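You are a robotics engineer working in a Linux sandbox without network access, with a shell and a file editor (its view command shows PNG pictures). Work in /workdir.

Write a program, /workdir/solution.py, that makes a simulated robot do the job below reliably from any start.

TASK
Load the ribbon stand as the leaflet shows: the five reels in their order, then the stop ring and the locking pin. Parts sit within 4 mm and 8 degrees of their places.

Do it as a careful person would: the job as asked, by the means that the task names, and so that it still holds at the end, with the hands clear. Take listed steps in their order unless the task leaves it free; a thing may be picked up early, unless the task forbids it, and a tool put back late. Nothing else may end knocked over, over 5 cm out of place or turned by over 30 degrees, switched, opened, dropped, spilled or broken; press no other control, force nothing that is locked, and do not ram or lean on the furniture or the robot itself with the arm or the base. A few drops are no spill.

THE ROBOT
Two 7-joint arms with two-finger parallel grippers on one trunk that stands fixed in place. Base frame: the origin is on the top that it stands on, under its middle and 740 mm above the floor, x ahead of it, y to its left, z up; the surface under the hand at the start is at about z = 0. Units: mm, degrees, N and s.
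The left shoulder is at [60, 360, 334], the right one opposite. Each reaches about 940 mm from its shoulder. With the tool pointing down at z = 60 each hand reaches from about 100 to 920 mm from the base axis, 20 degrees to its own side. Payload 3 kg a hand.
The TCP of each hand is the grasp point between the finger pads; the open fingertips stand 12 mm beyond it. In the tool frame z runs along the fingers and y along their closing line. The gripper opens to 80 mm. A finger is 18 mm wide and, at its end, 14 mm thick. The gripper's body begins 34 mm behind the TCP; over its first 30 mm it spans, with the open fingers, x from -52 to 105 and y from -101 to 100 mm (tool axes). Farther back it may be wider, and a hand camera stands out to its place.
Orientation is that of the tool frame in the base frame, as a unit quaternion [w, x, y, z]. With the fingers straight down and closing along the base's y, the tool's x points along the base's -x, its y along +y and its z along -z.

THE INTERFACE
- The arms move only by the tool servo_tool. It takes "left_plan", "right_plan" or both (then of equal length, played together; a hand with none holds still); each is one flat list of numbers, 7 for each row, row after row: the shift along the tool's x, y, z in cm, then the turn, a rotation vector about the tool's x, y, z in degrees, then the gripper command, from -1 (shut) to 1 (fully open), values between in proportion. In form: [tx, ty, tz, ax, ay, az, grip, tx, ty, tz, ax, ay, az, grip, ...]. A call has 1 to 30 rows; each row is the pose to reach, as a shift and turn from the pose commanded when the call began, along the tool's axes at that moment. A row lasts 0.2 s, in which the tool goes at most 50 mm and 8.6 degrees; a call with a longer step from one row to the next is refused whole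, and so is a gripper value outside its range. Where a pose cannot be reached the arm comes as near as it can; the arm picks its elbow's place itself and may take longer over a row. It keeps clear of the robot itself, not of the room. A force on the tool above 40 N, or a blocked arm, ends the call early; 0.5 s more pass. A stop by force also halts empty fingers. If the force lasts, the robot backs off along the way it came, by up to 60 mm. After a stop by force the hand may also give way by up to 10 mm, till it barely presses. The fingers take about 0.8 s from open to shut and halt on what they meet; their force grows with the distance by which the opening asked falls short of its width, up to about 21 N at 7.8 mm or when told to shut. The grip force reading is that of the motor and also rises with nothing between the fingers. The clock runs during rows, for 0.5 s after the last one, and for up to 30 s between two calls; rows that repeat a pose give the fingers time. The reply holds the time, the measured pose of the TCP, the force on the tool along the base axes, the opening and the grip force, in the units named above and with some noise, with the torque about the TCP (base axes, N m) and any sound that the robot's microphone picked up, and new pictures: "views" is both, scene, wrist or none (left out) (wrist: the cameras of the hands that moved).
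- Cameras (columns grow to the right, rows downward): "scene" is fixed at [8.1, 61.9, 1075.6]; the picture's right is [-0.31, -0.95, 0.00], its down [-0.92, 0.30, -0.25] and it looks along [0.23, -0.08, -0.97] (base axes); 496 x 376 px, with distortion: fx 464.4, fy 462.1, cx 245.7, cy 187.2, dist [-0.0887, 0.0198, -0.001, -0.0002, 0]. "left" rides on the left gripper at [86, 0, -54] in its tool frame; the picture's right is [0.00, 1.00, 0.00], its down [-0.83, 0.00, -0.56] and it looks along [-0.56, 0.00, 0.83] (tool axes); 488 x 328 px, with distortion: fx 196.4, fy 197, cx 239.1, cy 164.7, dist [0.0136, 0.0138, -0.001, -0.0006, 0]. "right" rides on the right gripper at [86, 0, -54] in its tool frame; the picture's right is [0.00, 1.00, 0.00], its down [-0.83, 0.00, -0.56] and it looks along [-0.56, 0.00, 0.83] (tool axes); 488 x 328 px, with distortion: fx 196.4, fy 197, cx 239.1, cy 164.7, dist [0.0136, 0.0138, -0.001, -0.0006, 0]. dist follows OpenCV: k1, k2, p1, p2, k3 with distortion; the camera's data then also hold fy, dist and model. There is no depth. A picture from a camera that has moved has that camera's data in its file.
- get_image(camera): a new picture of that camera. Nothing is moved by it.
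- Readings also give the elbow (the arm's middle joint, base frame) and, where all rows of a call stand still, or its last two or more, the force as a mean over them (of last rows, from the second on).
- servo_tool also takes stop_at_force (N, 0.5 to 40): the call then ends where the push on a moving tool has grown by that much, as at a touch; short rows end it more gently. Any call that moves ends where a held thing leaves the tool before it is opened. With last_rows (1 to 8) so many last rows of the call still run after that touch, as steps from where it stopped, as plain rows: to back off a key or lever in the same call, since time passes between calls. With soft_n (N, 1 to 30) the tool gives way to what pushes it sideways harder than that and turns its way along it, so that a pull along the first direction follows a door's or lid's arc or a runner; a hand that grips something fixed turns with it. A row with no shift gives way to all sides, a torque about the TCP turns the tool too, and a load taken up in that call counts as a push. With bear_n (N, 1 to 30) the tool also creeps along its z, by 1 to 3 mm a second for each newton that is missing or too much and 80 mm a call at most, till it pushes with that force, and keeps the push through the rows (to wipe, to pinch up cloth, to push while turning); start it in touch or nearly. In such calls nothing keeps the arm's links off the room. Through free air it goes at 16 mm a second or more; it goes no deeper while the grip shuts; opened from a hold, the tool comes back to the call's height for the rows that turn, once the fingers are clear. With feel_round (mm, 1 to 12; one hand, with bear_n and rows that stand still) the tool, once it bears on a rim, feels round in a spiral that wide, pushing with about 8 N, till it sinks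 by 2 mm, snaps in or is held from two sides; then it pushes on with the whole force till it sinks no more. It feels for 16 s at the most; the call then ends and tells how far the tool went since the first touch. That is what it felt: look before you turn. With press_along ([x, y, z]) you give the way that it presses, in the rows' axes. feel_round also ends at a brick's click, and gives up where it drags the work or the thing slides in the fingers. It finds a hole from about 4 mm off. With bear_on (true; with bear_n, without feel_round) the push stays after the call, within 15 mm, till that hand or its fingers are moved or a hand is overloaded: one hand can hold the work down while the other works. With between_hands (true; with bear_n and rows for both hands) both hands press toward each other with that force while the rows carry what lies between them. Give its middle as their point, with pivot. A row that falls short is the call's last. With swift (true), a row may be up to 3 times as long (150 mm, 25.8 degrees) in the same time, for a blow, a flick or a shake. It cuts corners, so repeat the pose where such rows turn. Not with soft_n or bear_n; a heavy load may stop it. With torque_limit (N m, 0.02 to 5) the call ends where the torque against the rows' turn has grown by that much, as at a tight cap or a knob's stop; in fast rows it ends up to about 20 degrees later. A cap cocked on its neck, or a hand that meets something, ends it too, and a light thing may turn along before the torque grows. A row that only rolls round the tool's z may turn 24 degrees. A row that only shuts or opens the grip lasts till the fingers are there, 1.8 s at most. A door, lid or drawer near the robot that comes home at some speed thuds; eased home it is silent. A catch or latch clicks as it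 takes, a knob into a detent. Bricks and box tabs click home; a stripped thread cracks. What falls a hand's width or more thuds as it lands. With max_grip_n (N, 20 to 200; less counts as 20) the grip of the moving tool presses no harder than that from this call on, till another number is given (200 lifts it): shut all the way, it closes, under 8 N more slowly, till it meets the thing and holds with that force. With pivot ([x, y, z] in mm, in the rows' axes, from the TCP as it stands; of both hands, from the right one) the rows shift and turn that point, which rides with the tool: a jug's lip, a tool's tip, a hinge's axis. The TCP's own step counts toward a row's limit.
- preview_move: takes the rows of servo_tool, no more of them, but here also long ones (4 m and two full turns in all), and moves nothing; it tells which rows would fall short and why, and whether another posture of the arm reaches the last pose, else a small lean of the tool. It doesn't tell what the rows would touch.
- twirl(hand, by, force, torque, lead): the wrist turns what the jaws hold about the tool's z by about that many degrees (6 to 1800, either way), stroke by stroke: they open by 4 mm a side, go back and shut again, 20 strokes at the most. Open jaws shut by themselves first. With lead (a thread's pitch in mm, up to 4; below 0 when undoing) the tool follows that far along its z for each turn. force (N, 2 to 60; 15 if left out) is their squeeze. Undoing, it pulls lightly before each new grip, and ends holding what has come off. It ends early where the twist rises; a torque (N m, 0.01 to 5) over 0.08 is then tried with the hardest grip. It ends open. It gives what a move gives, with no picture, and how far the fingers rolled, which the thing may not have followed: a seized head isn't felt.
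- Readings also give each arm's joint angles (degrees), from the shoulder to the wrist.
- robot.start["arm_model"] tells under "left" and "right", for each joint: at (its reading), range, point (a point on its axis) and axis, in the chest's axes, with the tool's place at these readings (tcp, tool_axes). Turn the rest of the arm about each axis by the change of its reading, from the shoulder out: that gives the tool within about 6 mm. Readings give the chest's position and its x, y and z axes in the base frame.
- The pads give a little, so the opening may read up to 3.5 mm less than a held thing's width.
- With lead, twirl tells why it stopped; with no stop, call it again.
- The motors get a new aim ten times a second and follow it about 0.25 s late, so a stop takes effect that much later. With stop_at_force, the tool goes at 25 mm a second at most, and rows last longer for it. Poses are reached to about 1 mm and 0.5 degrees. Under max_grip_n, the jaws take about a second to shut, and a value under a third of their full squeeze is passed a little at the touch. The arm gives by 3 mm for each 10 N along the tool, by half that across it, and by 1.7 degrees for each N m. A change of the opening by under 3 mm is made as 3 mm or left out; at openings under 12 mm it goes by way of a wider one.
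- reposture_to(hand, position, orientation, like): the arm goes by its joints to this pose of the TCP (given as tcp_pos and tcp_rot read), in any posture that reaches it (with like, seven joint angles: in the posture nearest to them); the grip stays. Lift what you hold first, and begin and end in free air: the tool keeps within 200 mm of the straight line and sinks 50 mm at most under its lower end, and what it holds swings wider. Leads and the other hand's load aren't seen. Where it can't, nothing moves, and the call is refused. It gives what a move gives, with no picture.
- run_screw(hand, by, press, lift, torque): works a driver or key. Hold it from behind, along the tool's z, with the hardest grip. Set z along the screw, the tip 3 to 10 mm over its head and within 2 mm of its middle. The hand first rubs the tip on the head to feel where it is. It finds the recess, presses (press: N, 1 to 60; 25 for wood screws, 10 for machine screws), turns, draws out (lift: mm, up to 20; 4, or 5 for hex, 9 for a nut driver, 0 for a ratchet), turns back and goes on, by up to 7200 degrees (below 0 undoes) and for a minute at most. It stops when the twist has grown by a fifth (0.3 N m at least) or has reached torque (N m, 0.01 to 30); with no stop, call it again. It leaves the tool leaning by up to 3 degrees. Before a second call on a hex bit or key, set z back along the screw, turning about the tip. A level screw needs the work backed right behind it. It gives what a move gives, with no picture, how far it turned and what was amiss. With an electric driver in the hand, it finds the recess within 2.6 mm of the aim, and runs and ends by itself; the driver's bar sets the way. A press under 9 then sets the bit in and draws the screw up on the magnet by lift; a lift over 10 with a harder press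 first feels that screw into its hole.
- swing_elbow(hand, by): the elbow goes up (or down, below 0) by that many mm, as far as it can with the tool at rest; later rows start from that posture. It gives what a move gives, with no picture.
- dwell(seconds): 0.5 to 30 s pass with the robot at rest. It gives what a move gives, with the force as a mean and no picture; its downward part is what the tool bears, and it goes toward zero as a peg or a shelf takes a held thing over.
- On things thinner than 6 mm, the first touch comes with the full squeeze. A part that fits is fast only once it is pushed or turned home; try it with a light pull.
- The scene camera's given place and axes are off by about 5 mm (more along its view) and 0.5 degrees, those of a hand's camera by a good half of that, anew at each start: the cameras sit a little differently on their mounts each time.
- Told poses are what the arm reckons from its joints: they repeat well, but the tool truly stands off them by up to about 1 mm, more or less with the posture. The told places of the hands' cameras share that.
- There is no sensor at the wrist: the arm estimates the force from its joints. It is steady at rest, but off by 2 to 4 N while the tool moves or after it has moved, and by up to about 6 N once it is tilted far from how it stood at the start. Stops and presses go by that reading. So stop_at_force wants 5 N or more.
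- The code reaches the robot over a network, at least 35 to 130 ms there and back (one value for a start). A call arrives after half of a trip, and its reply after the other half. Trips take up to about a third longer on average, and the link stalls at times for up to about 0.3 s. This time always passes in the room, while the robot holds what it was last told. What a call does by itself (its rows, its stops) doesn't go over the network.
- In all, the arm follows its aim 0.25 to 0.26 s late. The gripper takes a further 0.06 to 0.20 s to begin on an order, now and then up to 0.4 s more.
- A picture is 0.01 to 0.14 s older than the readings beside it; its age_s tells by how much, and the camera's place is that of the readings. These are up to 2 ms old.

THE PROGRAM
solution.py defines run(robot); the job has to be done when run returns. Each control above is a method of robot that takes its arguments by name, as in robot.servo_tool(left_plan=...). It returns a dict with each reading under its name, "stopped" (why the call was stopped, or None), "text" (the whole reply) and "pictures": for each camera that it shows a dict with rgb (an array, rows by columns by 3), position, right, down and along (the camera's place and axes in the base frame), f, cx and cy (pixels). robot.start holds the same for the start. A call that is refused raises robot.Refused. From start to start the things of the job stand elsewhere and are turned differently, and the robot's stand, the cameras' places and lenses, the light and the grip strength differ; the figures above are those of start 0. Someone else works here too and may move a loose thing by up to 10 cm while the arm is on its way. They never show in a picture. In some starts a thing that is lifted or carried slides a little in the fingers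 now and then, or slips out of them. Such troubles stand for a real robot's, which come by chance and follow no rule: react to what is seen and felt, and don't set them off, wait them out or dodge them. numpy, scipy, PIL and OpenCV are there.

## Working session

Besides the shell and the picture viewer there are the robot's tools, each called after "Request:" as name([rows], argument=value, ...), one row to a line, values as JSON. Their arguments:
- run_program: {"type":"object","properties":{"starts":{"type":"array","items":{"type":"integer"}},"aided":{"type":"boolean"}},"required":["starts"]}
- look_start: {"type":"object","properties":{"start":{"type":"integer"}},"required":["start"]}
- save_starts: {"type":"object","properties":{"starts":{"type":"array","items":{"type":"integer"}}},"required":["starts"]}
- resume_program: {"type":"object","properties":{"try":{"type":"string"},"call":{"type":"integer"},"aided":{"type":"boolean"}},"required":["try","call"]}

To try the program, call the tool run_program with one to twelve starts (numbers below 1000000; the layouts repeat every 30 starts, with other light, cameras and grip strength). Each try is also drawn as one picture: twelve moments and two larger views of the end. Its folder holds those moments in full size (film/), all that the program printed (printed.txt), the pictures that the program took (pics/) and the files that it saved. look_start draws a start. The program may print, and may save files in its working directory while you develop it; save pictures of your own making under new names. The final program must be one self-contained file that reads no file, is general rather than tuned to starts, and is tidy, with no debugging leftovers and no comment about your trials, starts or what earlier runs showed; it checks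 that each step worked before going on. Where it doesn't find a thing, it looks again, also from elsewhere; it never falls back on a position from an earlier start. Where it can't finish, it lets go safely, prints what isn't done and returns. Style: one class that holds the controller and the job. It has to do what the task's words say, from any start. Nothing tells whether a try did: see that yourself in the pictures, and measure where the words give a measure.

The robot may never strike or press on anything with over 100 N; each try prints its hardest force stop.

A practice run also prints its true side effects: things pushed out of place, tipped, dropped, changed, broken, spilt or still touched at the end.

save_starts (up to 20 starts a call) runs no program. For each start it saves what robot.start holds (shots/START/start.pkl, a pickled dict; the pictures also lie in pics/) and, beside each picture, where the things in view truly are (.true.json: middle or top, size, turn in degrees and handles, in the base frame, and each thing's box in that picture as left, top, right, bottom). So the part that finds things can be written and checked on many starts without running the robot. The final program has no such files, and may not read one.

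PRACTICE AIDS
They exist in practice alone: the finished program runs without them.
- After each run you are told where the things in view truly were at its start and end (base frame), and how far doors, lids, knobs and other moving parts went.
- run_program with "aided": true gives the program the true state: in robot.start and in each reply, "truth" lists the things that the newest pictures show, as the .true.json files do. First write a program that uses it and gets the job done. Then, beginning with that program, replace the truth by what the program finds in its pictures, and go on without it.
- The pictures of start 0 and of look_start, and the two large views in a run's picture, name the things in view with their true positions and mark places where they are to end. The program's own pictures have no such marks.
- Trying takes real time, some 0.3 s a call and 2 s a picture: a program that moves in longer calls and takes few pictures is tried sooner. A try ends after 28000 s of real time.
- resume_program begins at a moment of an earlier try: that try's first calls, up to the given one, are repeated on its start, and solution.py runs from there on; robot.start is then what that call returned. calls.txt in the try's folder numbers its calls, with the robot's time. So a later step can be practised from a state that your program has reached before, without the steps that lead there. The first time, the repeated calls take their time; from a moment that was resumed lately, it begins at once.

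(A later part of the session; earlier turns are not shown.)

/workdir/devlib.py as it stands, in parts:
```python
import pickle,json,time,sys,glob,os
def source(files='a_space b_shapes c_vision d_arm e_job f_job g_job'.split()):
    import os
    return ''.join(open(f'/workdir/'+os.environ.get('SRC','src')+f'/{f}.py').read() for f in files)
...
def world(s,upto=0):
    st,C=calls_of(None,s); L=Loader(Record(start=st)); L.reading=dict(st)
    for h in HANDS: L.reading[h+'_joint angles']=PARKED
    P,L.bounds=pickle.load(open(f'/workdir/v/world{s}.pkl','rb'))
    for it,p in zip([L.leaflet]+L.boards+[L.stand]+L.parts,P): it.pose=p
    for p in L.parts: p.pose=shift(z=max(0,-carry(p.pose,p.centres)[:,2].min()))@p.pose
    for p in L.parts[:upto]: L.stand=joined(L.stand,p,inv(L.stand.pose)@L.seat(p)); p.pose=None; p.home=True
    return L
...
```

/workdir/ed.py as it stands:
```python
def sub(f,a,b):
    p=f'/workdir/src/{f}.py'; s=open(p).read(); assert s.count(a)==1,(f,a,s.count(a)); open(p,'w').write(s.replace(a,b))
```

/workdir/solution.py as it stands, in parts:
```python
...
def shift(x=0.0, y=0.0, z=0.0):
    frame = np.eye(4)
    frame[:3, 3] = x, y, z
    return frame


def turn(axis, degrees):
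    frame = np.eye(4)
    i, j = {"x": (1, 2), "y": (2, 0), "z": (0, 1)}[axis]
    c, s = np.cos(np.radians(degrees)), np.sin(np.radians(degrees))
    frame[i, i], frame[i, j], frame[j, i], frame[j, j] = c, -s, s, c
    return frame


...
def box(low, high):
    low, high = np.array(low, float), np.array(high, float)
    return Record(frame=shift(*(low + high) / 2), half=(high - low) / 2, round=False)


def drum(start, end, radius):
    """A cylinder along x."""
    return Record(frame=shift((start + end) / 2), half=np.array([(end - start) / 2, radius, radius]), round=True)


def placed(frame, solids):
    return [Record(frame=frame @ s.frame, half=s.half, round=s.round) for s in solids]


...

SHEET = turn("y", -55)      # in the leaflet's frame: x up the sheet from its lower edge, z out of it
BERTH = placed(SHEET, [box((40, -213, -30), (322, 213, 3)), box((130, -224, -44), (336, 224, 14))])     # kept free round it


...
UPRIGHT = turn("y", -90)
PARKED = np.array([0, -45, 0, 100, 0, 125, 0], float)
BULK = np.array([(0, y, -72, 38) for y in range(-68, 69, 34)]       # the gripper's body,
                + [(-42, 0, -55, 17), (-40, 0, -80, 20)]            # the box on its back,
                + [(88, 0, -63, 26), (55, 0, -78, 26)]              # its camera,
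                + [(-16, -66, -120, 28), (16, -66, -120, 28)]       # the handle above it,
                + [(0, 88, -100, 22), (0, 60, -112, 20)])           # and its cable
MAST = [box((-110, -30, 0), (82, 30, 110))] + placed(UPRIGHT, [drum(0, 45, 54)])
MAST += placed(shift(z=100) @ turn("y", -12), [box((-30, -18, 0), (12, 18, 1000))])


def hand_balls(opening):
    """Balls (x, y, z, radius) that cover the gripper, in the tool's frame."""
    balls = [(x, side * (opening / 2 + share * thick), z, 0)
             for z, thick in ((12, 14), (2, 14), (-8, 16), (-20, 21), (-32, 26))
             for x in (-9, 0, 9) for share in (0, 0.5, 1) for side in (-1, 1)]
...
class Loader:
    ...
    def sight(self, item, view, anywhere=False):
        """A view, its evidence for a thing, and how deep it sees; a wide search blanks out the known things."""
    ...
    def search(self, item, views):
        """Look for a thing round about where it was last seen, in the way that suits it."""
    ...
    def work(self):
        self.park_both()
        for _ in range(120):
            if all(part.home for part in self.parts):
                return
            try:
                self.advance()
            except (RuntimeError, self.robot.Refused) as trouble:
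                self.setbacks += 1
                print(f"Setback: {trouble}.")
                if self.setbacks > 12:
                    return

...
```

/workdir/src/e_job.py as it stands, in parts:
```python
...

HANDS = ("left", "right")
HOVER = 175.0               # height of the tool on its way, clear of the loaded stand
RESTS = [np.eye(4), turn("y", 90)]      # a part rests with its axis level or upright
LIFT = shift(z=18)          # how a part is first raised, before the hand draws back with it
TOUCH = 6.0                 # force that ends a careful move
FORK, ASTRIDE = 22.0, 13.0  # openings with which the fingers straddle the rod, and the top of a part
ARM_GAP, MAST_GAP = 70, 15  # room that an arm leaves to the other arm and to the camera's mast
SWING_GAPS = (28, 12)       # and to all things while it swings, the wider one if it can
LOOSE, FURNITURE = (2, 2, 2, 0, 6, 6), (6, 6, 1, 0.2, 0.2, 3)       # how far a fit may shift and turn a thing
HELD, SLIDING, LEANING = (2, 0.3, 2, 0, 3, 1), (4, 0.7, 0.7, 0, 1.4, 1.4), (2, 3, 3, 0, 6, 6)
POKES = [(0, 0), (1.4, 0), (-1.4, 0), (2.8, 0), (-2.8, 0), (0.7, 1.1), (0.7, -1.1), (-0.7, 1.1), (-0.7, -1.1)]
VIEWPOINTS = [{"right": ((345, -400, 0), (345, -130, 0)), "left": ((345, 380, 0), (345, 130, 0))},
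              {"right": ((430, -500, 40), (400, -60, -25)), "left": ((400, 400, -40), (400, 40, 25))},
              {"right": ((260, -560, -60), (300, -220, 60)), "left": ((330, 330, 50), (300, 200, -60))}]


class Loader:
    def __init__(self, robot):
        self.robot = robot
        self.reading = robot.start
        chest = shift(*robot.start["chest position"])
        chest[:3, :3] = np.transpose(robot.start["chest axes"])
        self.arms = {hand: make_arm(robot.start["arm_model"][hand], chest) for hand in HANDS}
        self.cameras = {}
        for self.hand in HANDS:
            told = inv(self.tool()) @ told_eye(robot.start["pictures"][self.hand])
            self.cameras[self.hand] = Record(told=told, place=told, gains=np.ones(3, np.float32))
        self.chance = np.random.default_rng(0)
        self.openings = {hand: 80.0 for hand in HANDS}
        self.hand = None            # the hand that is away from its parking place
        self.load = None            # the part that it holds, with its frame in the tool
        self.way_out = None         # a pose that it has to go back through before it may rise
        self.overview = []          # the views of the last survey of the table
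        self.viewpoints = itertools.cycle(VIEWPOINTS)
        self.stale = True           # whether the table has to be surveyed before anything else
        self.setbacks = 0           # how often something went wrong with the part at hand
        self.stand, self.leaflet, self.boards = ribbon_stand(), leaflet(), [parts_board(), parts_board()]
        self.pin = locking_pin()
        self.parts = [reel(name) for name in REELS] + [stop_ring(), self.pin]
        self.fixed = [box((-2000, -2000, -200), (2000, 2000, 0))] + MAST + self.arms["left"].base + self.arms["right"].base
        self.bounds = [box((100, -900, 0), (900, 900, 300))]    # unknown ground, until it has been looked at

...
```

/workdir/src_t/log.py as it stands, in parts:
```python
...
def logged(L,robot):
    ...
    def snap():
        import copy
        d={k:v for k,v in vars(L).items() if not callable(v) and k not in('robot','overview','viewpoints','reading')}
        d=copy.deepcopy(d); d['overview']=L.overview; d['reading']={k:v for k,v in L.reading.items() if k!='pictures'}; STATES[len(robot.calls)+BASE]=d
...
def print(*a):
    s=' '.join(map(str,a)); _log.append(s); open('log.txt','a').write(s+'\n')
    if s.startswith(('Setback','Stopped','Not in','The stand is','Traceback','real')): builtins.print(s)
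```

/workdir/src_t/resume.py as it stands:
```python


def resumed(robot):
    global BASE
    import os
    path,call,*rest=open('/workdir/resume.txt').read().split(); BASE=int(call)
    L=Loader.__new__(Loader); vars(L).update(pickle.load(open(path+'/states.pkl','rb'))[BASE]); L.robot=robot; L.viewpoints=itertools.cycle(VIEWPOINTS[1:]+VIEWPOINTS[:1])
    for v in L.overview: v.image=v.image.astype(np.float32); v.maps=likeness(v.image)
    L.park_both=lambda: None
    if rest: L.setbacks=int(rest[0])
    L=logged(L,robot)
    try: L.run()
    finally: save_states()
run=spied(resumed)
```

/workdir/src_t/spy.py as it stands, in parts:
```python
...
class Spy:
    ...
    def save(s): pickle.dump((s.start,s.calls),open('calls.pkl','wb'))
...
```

```bash
cd /workdir && python3 - <<'E'
from ed import sub
s=open('src/e_job.py').read()
a=s.index('HANDS = ("left"'); b=s.index('class Loader:')
s=s[:a]+'''HANDS = ("left", "right")
HOVER = 175.0                           # height of the tool on its way, clear of the loaded stand
RESTS = [np.eye(4), turn("y", 90)]      # a part rests with its axis level or upright
LIFT = shift(z=18)                      # how a part is first raised, before the hand draws back with it
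TOUCH = 6.0                             # force that ends a careful move
FORK, ASTRIDE = 22.0, 13.0              # openings with which the fingers straddle the rod, and the top of a part
ARM_GAP, MAST_GAP = 70, 15              # room that an arm leaves to the other arm and to the camera's mast
SWING_GAPS = (28, 12)                   # room that it leaves to all things while it swings; the first if it can

# How far a fit may shift a thing along its x, y and z, and turn it about them.
LOOSE, FURNITURE = (2, 2, 2, 0, 6, 6), (6, 6, 1, 0.2, 0.2, 3)
HELD, SLIDING, LEANING = (2, 0.3, 2, 0, 3, 1), (4, 0.7, 0.7, 0, 1.4, 1.4), (2, 3, 3, 0, 6, 6)

# Where the pin's tip feels for its hole: along and across the camera's line of sight.
POKES = [(0, 0), (1.4, 0), (-1.4, 0), (2.8, 0), (-2.8, 0), (0.7, 1.1), (0.7, -1.1), (-0.7, 1.1), (-0.7, -1.1)]

# Places (x, y, heading) from which the hands look over the table; each survey takes the next set.
VIEWPOINTS = [{"right": ((345, -400, 0), (345, -130, 0)), "left": ((345, 380, 0), (345, 130, 0))},
              {"right": ((430, -500, 40), (400, -60, -25)), "left": ((400, 400, -40), (400, 40, 25))},
              {"right": ((260, -560, -60), (300, -220, 60)), "left": ((330, 330, 50), (300, 200, -60))}]


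'''+s[b:]
open('src/e_job.py','w').write(s)
sub('b_shapes','''SHEET = turn("y", -55)      # in the leaflet's frame: x up the sheet from its lower edge, z out of it
BERTH = placed(SHEET, [box((40, -213, -30), (322, 213, 3)), box((130, -224, -44), (336, 224, 14))])     # kept free round it
''','''# In the leaflet's frame: its sheet, with x up from the lower edge and z out of it, and the berth that the arms give it.
SHEET = turn("y", -55)
BERTH = placed(SHEET, [box((40, -213, -30), (322, 213, 3)), box((130, -224, -44), (336, 224, 14))])
''')
sub('d_arm','''BULK = np.array([(0, y, -72, 38) for y in range(-68, 69, 34)]       # the gripper's body,
                + [(-42, 0, -55, 17), (-40, 0, -80, 20)]            # the box on its back,
                + [(88, 0, -63, 26), (55, 0, -78, 26)]              # its camera,
                + [(-16, -66, -120, 28), (16, -66, -120, 28)]       # the handle above it,
                + [(0, 88, -100, 22), (0, 60, -112, 20)])           # and its cable
MAST = [box((-110, -30, 0), (82, 30, 110))] + placed(UPRIGHT, [drum(0, 45, 54)])
MAST += placed(shift(z=100) @ turn("y", -12), [box((-30, -18, 0), (12, 18, 1000))])
''','''MAST = [box((-110, -30, 0), (82, 30, 110))] + placed(UPRIGHT, [drum(0, 45, 54)])
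MAST += placed(shift(z=100) @ turn("y", -12), [box((-30, -18, 0), (12, 18, 1000))])
BULK = np.array([(0, y, -72, 38) for y in range(-68, 69, 34)]       # balls round the gripper's body,
                + [(-42, 0, -55, 17), (-40, 0, -80, 20)]            # the box on its back,
                + [(88, 0, -63, 26), (55, 0, -78, 26)]              # its camera,
                + [(-16, -66, -120, 28), (16, -66, -120, 28)]       # the handle above it,
                + [(0, 88, -100, 22), (0, 60, -112, 20)])           # and its cable
''')
sub('g_job','''            except (RuntimeError, self.robot.Refused) as trouble:
                self.setbacks += 1''','''            except self.troubles as trouble:
                self.setbacks += 1''')
sub('g_job','''            except (RuntimeError, self.robot.Refused) as trouble:
                print(f"Stopped''','''            except self.troubles as trouble:
                print(f"Stopped''')
sub('e_job','''        self.reading = robot.start
''','''        self.reading = robot.start
        self.troubles = (RuntimeError, ValueError, robot.Refused)
''')
E
sed -i 's/Loader(Record(start=st))/Loader(Record(start=st,Refused=KeyError))/' devlib.py y1.py
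sed -i "s/k not in('robot','overview','viewpoints','reading')/k not in('robot','overview','viewpoints','reading','troubles')/" src/log.py
sed -i 's/L.park_both=lambda: None/L.park_both=lambda: None; L.troubles=(RuntimeError,ValueError,robot.Refused)/' src/resume.py
python3 mk.py; python3 - <<'E'
import ast,re
s=open('/workdir/solution.py').read(); t=ast.parse(s)
print('longest',max(map(len,s.splitlines())),sum(len(l)>130 for l in s.splitlines()))
names=[n.name for n in ast.walk(t) if isinstance(n,ast.FunctionDef)]+[x.id for n in t.body if isinstance(n,ast.Assign) for g in n.targets for x in ast.walk(g) if isinstance(x,ast.Name)]
print('used once:',[n for n in names if len(re.findall(r'\b'+n+r'\b',s))<2])
print([l for l in s.splitlines() if re.search(r'open\(|pickle|truth|DEV|start \d|trial|print\(',l)])
E
python3 -m pyflakes solution.py 2>&1 | head; grep -n "#" solution.py | cut -c1-150 | wc -l
```

```text
1503 lines
longest 132 3
used once: ['__init__']
['        trials = poses[:, None] @ nudge(steps)', '        values = worth(trials.reshape(-1, 4, 4), 120 if size > 0.3 else 300).reshape(steps.shape[:2])', '        poses, worths = trials[np.arange(len(poses)), values.argmax(1)], values.max(1)', '        trials = free + resting if leaning else resting + free      # the earlier ones are preferred', '        fits = [fit_edges(item, start, views, others + placed(start, riding), leeway, reaches) for start, leeway in trials]', '                print(f"Setback: {trouble}.")', '                print(f"Stopped: {trouble}.")', '        print("Not in place: " + ", ".join(missing) + "." if missing else "The stand is loaded.")']
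python3.13: No module named pyflakes
45
```

Request:
run_program(starts=[200,201,202,203,204,205,206,207,208,209])

```text
start 200: the program ran to its end; ended at 544 s after 305 calls; force stops 0; side effects: none; picture: runs/043_start200/film.png
truly, at the start (base frame, mm): ribbon stand middle [264.0, -88.0, 59.0], turned 22.0 degrees; red ribbon reel middle [425.0, -349.0, 39.0], turned -173.0 degrees; gold ribbon reel middle [329.0, 118.0, 39.0], turned 171.0 degrees; green ribbon reel middle [330.0, -270.0, 39.0], turned -173.0 degrees; pink ribbon reel middle [432.0, 192.0, 39.0], turned 171.0 degrees; blue ribbon reel middle [256.0, -370.0, 39.0], turned -173.0 degrees; stop ring middle [245.0, 131.0, 30.0], turned 171.0 degrees; locking pin middle [494.0, 87.0, 10.0], turned -114.0 degrees; stand leaflet middle [615.0, -80.0, 133.0], turned -90.0 degrees; parts board middle [342.0, 166.0, 8.0], turned -99.0 degrees
truly, at the end (base frame, mm): ribbon stand middle [264.0, -88.0, 59.0], turned 22.0 degrees; red ribbon reel middle [206.0, -112.0, 95.0], turned 112.0 degrees; gold ribbon reel middle [228.0, -103.0, 95.0], turned -68.0 degrees; green ribbon reel middle [249.0, -94.0, 95.0], turned -98.0 degrees; pink ribbon reel middle [270.0, -86.0, 95.0], turned -68.0 degrees; blue ribbon reel middle [292.0, -77.0, 95.0], turned -68.0 degrees; stop ring middle [309.0, -70.0, 95.0], turned -70.0 degrees; locking pin middle [322.0, -63.0, 114.0], turned 66.0 degrees
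Setback: there is no room for the fingers round the locking pin.
Setback: the locking pin has moved.
The stand is loaded.

start 201: the program ran to its end; ended at 494 s after 282 calls; force stops 0; side effects: none; picture: runs/043_start201/film.png
truly, at the start (base frame, mm): ribbon stand middle [342.0, -34.0, 59.0], turned 42.0 degrees; red ribbon reel middle [429.0, -319.0, 39.0], turned -173.0 degrees; gold ribbon reel middle [339.0, 162.0, 39.0], turned -177.0 degrees; green ribbon reel middle [334.0, -239.0, 39.0], turned -173.0 degrees; pink ribbon reel middle [424.0, 257.0, 39.0], turned -177.0 degrees; blue ribbon reel middle [260.0, -339.0, 39.0], turned -173.0 degrees; stop ring middle [254.0, 157.0, 30.0], turned -177.0 degrees; locking pin middle [489.0, 250.0, 10.0], turned 180.0 degrees; stand leaflet middle [609.0, -30.0, 133.0], turned -89.0 degrees; parts board middle [341.0, 212.0, 8.0], turned -87.0 degrees
truly, at the end (base frame, mm): ribbon stand middle [342.0, -34.0, 59.0], turned 42.0 degrees; red ribbon reel middle [296.0, -76.0, 95.0], turned 132.0 degrees; gold ribbon reel middle [313.0, -60.0, 95.0], turned -48.0 degrees; green ribbon reel middle [330.0, -45.0, 95.0], turned 132.0 degrees; pink ribbon reel middle [347.0, -29.0, 95.0], turned -48.0 degrees; blue ribbon reel middle [365.0, -14.0, 95.0], turned 132.0 degrees; stop ring middle [379.0, -1.0, 95.0], turned -48.0 degrees; locking pin middle [390.0, 8.0, 114.0], turned -47.0 degrees
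The stand is loaded.

start 202: the program ran to its end; ended at 696 s after 328 calls; force stops 0; side effects: none; picture: runs/043_start202/film.png
truly, at the start (base frame, mm): ribbon stand middle [249.0, -21.0, 59.0], turned -10.0 degrees; red ribbon reel middle [392.0, -330.0, 39.0], turned 179.0 degrees; gold ribbon reel middle [277.0, 169.0, 39.0], turned -174.0 degrees; green ribbon reel middle [308.0, -239.0, 39.0], turned 179.0 degrees; pink ribbon reel middle [357.0, 268.0, 39.0], turned -174.0 degrees; blue ribbon reel middle [222.0, -329.0, 39.0], turned 179.0 degrees; stop ring middle [192.0, 160.0, 30.0], turned -174.0 degrees; locking pin middle [284.0, 30.0, 16.0], turned -30.0 degrees; stand leaflet middle [565.0, -30.0, 133.0], turned -90.0 degrees
truly, at the end (base frame, mm): ribbon stand middle [249.0, -21.0, 59.0], turned -10.0 degrees; red ribbon reel middle [188.0, -11.0, 95.0], turned 80.0 degrees; gold ribbon reel middle [210.0, -15.0, 95.0], turned -100.0 degrees; green ribbon reel middle [233.0, -19.0, 95.0], turned 80.0 degrees; pink ribbon reel middle [256.0, -22.0, 95.0], turned -100.0 degrees; blue ribbon reel middle [278.0, -27.0, 95.0], turned 80.0 degrees; stop ring middle [297.0, -30.0, 95.0], turned -102.0 degrees; locking pin middle [311.0, -32.0, 114.0], turned 117.0 degrees
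Setback: the blue reel has slid in the fingers.
Setback: the locking pin has moved.
Setback: there is no room for the fingers round the locking pin.
Setback: the locking pin has moved.
The stand is loaded.

start 203: the program ran to its end; ended at 496 s after 291 calls; force stops 0; side effects: none; picture: runs/043_start203/film.png
truly, at the start (base frame, mm): ribbon stand middle [320.0, -82.0, 59.0], turned 16.0 degrees; red ribbon reel middle [425.0, -390.0, 39.0], turned 177.0 degrees; gold ribbon reel middle [319.0, 120.0, 39.0], turned 177.0 degrees; green ribbon reel middle [345.0, -296.0, 39.0], turned 177.0 degrees; pink ribbon reel middle [413.0, 206.0, 39.0], turned 177.0 degrees; blue ribbon reel middle [256.0, -381.0, 39.0], turned 177.0 degrees; stop ring middle [234.0, 124.0, 30.0], turned 177.0 degrees; locking pin middle [268.0, 212.0, 28.0], turned -93.0 degrees; stand leaflet middle [608.0, -97.0, 133.0], turned -91.0 degrees; parts board middle [326.0, 170.0, 8.0], turned -93.0 degrees; parts board middle [343.0, -341.0, 8.0], turned -93.0 degrees
truly, at the end (base frame, mm): ribbon stand middle [322.0, -83.0, 59.0], turned 15.0 degrees; red ribbon reel middle [262.0, -99.0, 95.0], turned 105.0 degrees; gold ribbon reel middle [284.0, -94.0, 95.0], turned -75.0 degrees; green ribbon reel middle [306.0, -88.0, 95.0], turned -75.0 degrees; pink ribbon reel middle [328.0, -82.0, 95.0], turned -75.0 degrees; blue ribbon reel middle [351.0, -76.0, 95.0], turned 105.0 degrees; stop ring middle [369.0, -71.0, 95.0], turned -75.0 degrees; locking pin middle [383.0, -65.0, 114.0], turned -75.0 degrees
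Setback: the green reel slipped out of the fingers.
The stand is loaded.

start 204: the program ran to its end; ended at 462 s after 262 calls; force stops 0; side effects: none; picture: runs/043_start204/film.png
truly, at the start (base frame, mm): ribbon stand middle [291.0, -87.0, 59.0], turned -165.0 degrees; red ribbon reel middle [438.0, -378.0, 39.0], turned -176.0 degrees; gold ribbon reel middle [334.0, 109.0, 39.0], turned -168.0 degrees; green ribbon reel middle [348.0, -294.0, 39.0], turned -176.0 degrees; pink ribbon reel middle [403.0, 216.0, 39.0], turned -168.0 degrees; blue ribbon reel middle [269.0, -389.0, 39.0], turned -176.0 degrees; stop ring middle [251.0, 91.0, 30.0], turned -168.0 degrees; locking pin middle [316.0, 397.0, 10.0], turned 8.0 degrees; stand leaflet middle [615.0, -72.0, 133.0], turned -90.0 degrees; parts board middle [328.0, 159.0, 8.0], turned -78.0 degrees; parts board middle [351.0, -338.0, 8.0], turned -86.0 degrees
truly, at the end (base frame, mm): ribbon stand middle [291.0, -87.0, 59.0], turned -165.0 degrees; red ribbon reel middle [351.0, -71.0, 95.0], turned -75.0 degrees; gold ribbon reel middle [329.0, -77.0, 95.0], turned -75.0 degrees; green ribbon reel middle [306.0, -83.0, 95.0], turned -75.0 degrees; pink ribbon reel middle [284.0, -88.0, 95.0], turned -75.0 degrees; blue ribbon reel middle [262.0, -94.0, 96.0], turned -75.0 degrees; stop ring middle [243.0, -99.0, 95.0], turned -76.0 degrees; locking pin middle [228.0, -102.0, 114.0], turned 22.0 degrees
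The stand is loaded.

start 205: the program ran to its end; ended at 570 s after 314 calls; force stops 0; side effects: none; picture: runs/043_start205/film.png
truly, at the start (base frame, mm): ribbon stand middle [298.0, -79.0, 59.0], turned -110.0 degrees; red ribbon reel middle [442.0, -363.0, 39.0], turned -180.0 degrees; gold ribbon reel middle [329.0, 126.0, 39.0], turned 171.0 degrees; green ribbon reel middle [356.0, -273.0, 39.0], turned -180.0 degrees; pink ribbon reel middle [432.0, 202.0, 39.0], turned 171.0 degrees; blue ribbon reel middle [272.0, -364.0, 39.0], turned -180.0 degrees; stop ring middle [245.0, 139.0, 30.0], turned 171.0 degrees; locking pin middle [567.0, 309.0, 10.0], turned 133.0 degrees; stand leaflet middle [615.0, -80.0, 133.0], turned -90.0 degrees; parts board middle [342.0, 175.0, 8.0], turned -99.0 degrees; parts board middle [356.0, -318.0, 8.0], turned -90.0 degrees
truly, at the end (base frame, mm): ribbon stand middle [298.0, -79.0, 59.0], turned -110.0 degrees; red ribbon reel middle [320.0, -20.0, 95.0], turned 160.0 degrees; gold ribbon reel middle [312.0, -42.0, 95.0], turned -20.0 degrees; green ribbon reel middle [304.0, -64.0, 95.0], turned -20.0 degrees; pink ribbon reel middle [296.0, -85.0, 95.0], turned -20.0 degrees; blue ribbon reel middle [288.0, -107.0, 95.0], turned -20.0 degrees; stop ring middle [281.0, -125.0, 95.0], turned 160.0 degrees; locking pin middle [276.0, -139.0, 114.0], turned -32.0 degrees
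Setback: the blue reel slipped out of the fingers.
The stand is loaded.

start 206: the program ran to its end; ended at 519 s after 301 calls; force stops 0; side effects: none; picture: runs/043_start206/film.png
truly, at the start (base frame, mm): ribbon stand middle [285.0, -69.0, 59.0], turned 7.0 degrees; red ribbon reel middle [438.0, -363.0, 39.0], turned 178.0 degrees; gold ribbon reel middle [318.0, 115.0, 39.0], turned 180.0 degrees; green ribbon reel middle [356.0, -270.0, 39.0], turned 178.0 degrees; pink ribbon reel middle [408.0, 204.0, 39.0], turned 180.0 degrees; blue ribbon reel middle [268.0, -357.0, 39.0], turned 178.0 degrees; stop ring middle [233.0, 115.0, 30.0], turned 180.0 degrees; locking pin middle [291.0, 410.0, 10.0], turned 175.0 degrees; stand leaflet middle [615.0, -80.0, 133.0], turned -90.0 degrees; parts board middle [354.0, -315.0, 8.0], turned -92.0 degrees; parts board middle [323.0, 165.0, 8.0], turned -90.0 degrees
truly, at the end (base frame, mm): ribbon stand middle [285.0, -69.0, 59.0], turned 7.0 degrees; red ribbon reel middle [224.0, -77.0, 95.0], turned 97.0 degrees; gold ribbon reel middle [246.0, -74.0, 95.0], turned -83.0 degrees; green ribbon reel middle [269.0, -71.0, 95.0], turned -83.0 degrees; pink ribbon reel middle [292.0, -69.0, 95.0], turned -83.0 degrees; blue ribbon reel middle [315.0, -66.0, 95.0], turned 97.0 degrees; stop ring middle [334.0, -64.0, 95.0], turned -83.0 degrees; locking pin middle [348.0, -61.0, 114.0], turned 96.0 degrees
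Setback: the green reel slipped out of the fingers.
Setback: the blue reel has slid in the fingers.
The stand is loaded.

start 207: the program ran to its end; ended at 547 s after 289 calls; force stops 0; side effects: none; picture: runs/043_start207/film.png
truly, at the start (base frame, mm): ribbon stand middle [197.0, -127.0, 59.0], turned 139.0 degrees; red ribbon reel middle [385.0, -407.0, 39.0], turned 179.0 degrees; gold ribbon reel middle [255.0, 64.0, 39.0], turned 175.0 degrees; green ribbon reel middle [302.0, -315.0, 39.0], turned 179.0 degrees; pink ribbon reel middle [352.0, 146.0, 39.0], turned 175.0 degrees; blue ribbon reel middle [215.0, -403.0, 39.0], turned 179.0 degrees; stop ring middle [170.0, 71.0, 30.0], turned 175.0 degrees; locking pin middle [508.0, 271.0, 10.0], turned 130.0 degrees; stand leaflet middle [562.0, -170.0, 133.0], turned -91.0 degrees; parts board middle [301.0, -360.0, 8.0], turned -91.0 degrees
truly, at the end (base frame, mm): ribbon stand middle [197.0, -127.0, 59.0], turned 139.0 degrees; red ribbon reel middle [243.0, -167.0, 95.0], turned -131.0 degrees; gold ribbon reel middle [226.0, -152.0, 95.0], turned -131.0 degrees; green ribbon reel middle [209.0, -137.0, 95.0], turned -131.0 degrees; pink ribbon reel middle [191.0, -122.0, 95.0], turned -131.0 degrees; blue ribbon reel middle [174.0, -107.0, 95.0], turned 49.0 degrees; stop ring middle [160.0, -94.0, 95.0], turned -131.0 degrees; locking pin middle [148.0, -85.0, 114.0], turned 124.0 degrees
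The stand is loaded.

start 208: the program ran to its end; ended at 595 s after 310 calls; force stops 0; side effects: none; picture: runs/043_start208/film.png
truly, at the start (base frame, mm): ribbon stand middle [328.0, -154.0, 59.0], turned -178.0 degrees; red ribbon reel middle [383.0, -411.0, 39.0], turned 177.0 degrees; gold ribbon reel middle [250.0, 44.0, 39.0], turned 170.0 degrees; green ribbon reel middle [303.0, -317.0, 39.0], turned 177.0 degrees; pink ribbon reel middle [354.0, 118.0, 39.0], turned 170.0 degrees; blue ribbon reel middle [213.0, -402.0, 39.0], turned 177.0 degrees; stop ring middle [166.0, 59.0, 30.0], turned 170.0 degrees; locking pin middle [211.0, 142.0, 28.0], turned -100.0 degrees; stand leaflet middle [565.0, -141.0, 133.0], turned -89.0 degrees; parts board middle [301.0, -362.0, 8.0], turned -93.0 degrees; parts board middle [263.0, 93.0, 8.0], turned -100.0 degrees
truly, at the end (base frame, mm): ribbon stand middle [328.0, -154.0, 59.0], turned -178.0 degrees; red ribbon reel middle [390.0, -151.0, 95.0], turned -88.0 degrees; gold ribbon reel middle [367.0, -152.0, 95.0], turned -88.0 degrees; green ribbon reel middle [344.0, -153.0, 95.0], turned -88.0 degrees; pink ribbon reel middle [321.0, -154.0, 95.0], turned -88.0 degrees; blue ribbon reel middle [298.0, -155.0, 95.0], turned -88.0 degrees; stop ring middle [279.0, -155.0, 95.0], turned -88.0 degrees; locking pin middle [263.0, -156.0, 114.0], turned 8.0 degrees
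Setback: the pink reel has slid in the fingers.
The stand is loaded.

start 209: the program ran to its end; ended at 445 s after 274 calls; force stops 0; side effects: none; picture: runs/043_start209/film.png
truly, at the start (base frame, mm): ribbon stand middle [244.0, -60.0, 59.0], turned 160.0 degrees; red ribbon reel middle [428.0, -357.0, 39.0], turned 174.0 degrees; gold ribbon reel middle [322.0, 99.0, 39.0], turned -179.0 degrees; green ribbon reel middle [352.0, -259.0, 39.0], turned 174.0 degrees; pink ribbon reel middle [411.0, 190.0, 39.0], turned -179.0 degrees; blue ribbon reel middle [259.0, -341.0, 39.0], turned 174.0 degrees; stop ring middle [237.0, 97.0, 30.0], turned -179.0 degrees; locking pin middle [266.0, 188.0, 28.0], turned -89.0 degrees; stand leaflet middle [615.0, -80.0, 133.0], turned -90.0 degrees; parts board middle [348.0, -304.0, 8.0], turned -96.0 degrees
truly, at the end (base frame, mm): ribbon stand middle [244.0, -60.0, 59.0], turned 160.0 degrees; red ribbon reel middle [302.0, -81.0, 96.0], turned 70.0 degrees; gold ribbon reel middle [281.0, -73.0, 95.0], turned -110.0 degrees; green ribbon reel middle [259.0, -65.0, 95.0], turned -110.0 degrees; pink ribbon reel middle [237.0, -57.0, 95.0], turned 70.0 degrees; blue ribbon reel middle [216.0, -50.0, 95.0], turned -110.0 degrees; stop ring middle [198.0, -43.0, 95.0], turned -110.0 degrees; locking pin middle [183.0, -38.0, 114.0], turned -67.0 degrees
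Setback: the gold reel did not go onto the rod.
The stand is loaded.
```

```bash
cd /workdir; ls -la solution.py; wc -l solution.py; ls runs | tail -15; ls runs/043_start200; grep -n "open(\|truth\|pickle\|imwrite" solution.py | head
```

```text
-rw-r--r-- 1 agent agent 80107 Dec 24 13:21 solution.py
1503 solution.py
040_start177
040_start180
041_start153
042_start173
042_start176
043_start200
043_start201
043_start202
043_start203
043_start204
043_start205
043_start206
043_start207
043_start208
043_start209
calls.txt
film
film.png
pics
printed.txt
solution.py
```

View /workdir/runs/043_start200/film.png

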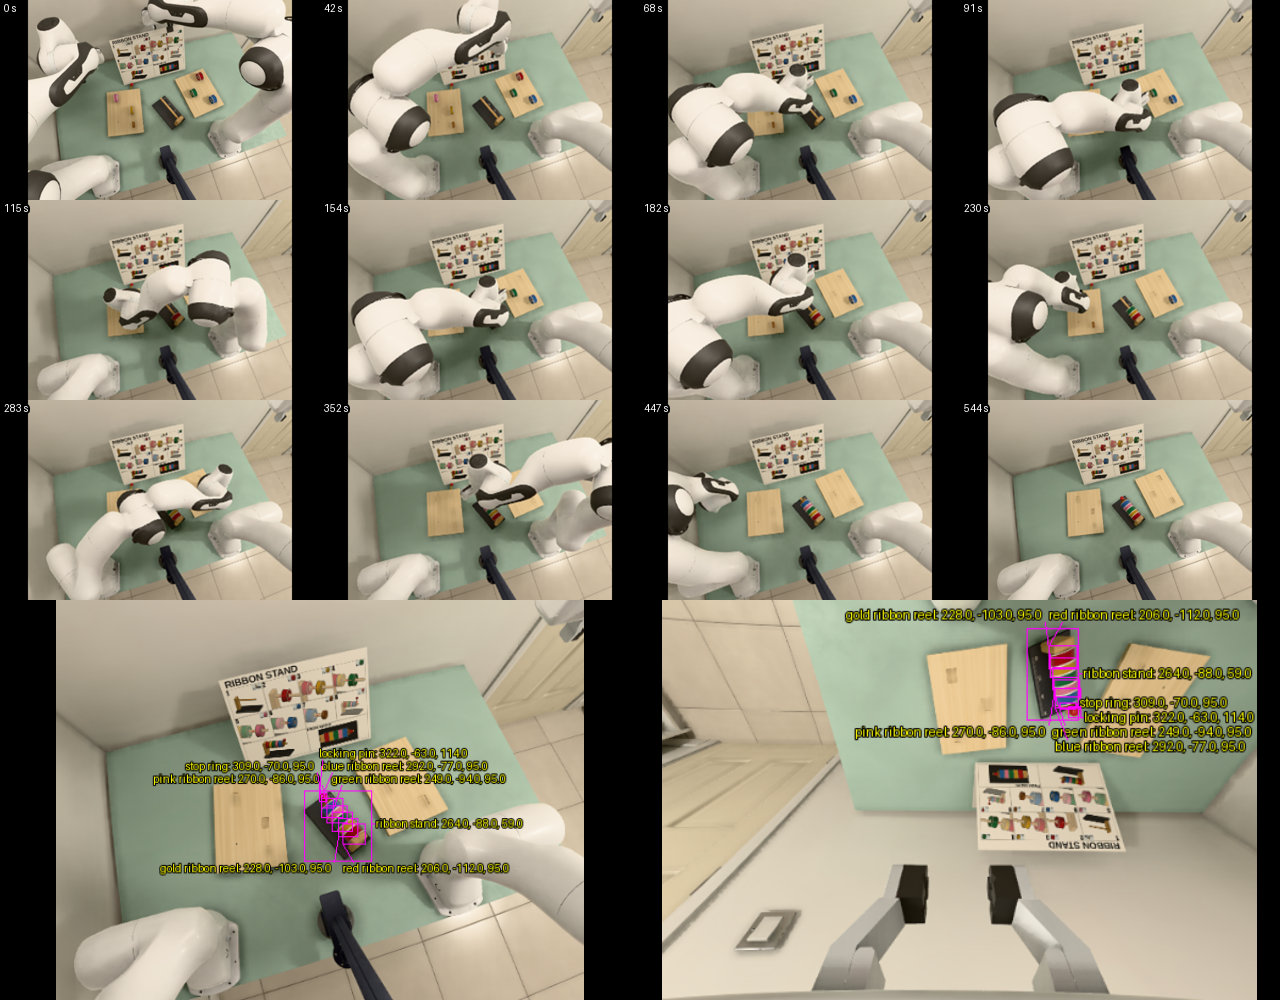

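```bash
cd /workdir; ls runs/043_start200/pics | tail -12; ls runs/043_start200/film; cat runs/043_start200/printed.txt; cmp solution.py runs/043_start200/solution.py && echo same
```

```text
311_right.json
311_right.png
314_right.json
314_right.png
322_right.json
322_right.png
324_right.json
324_right.png
326_right.json
326_right.png
345_left.json
345_left.png
00_0s.png
01_42s.png
02_68s.png
03_91s.png
04_115s.png
05_154s.png
06_182s.png
07_230s.png
08_283s.png
09_352s.png
10_447s.png
11_544s.png
Setback: there is no room for the fingers round the locking pin.
Setback: the locking pin has moved.
The stand is loaded.
same
```

```bash
cd /workdir; python3 -c "
from PIL import Image
import glob
fs=sorted(glob.glob('runs/043_start200/pics/*.png'))[-6:]
ims=[Image.open(f).convert('RGB') for f in fs]
W=Image.new('RGB',(488*3,328*2))
for i,m in enumerate(ims): W.paste(m,((i%3)*488,(i//3)*328))
W.save('/tmp/end200.png'); print(fs)
m=Image.open('runs/043_start200/film/11_544s.png'); print(m.size)
"
```

```text
['runs/043_start200/pics/311_right.png', 'runs/043_start200/pics/314_right.png', 'runs/043_start200/pics/322_right.png', 'runs/043_start200/pics/324_right.png', 'runs/043_start200/pics/326_right.png', 'runs/043_start200/pics/345_left.png']
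(640, 400)
```

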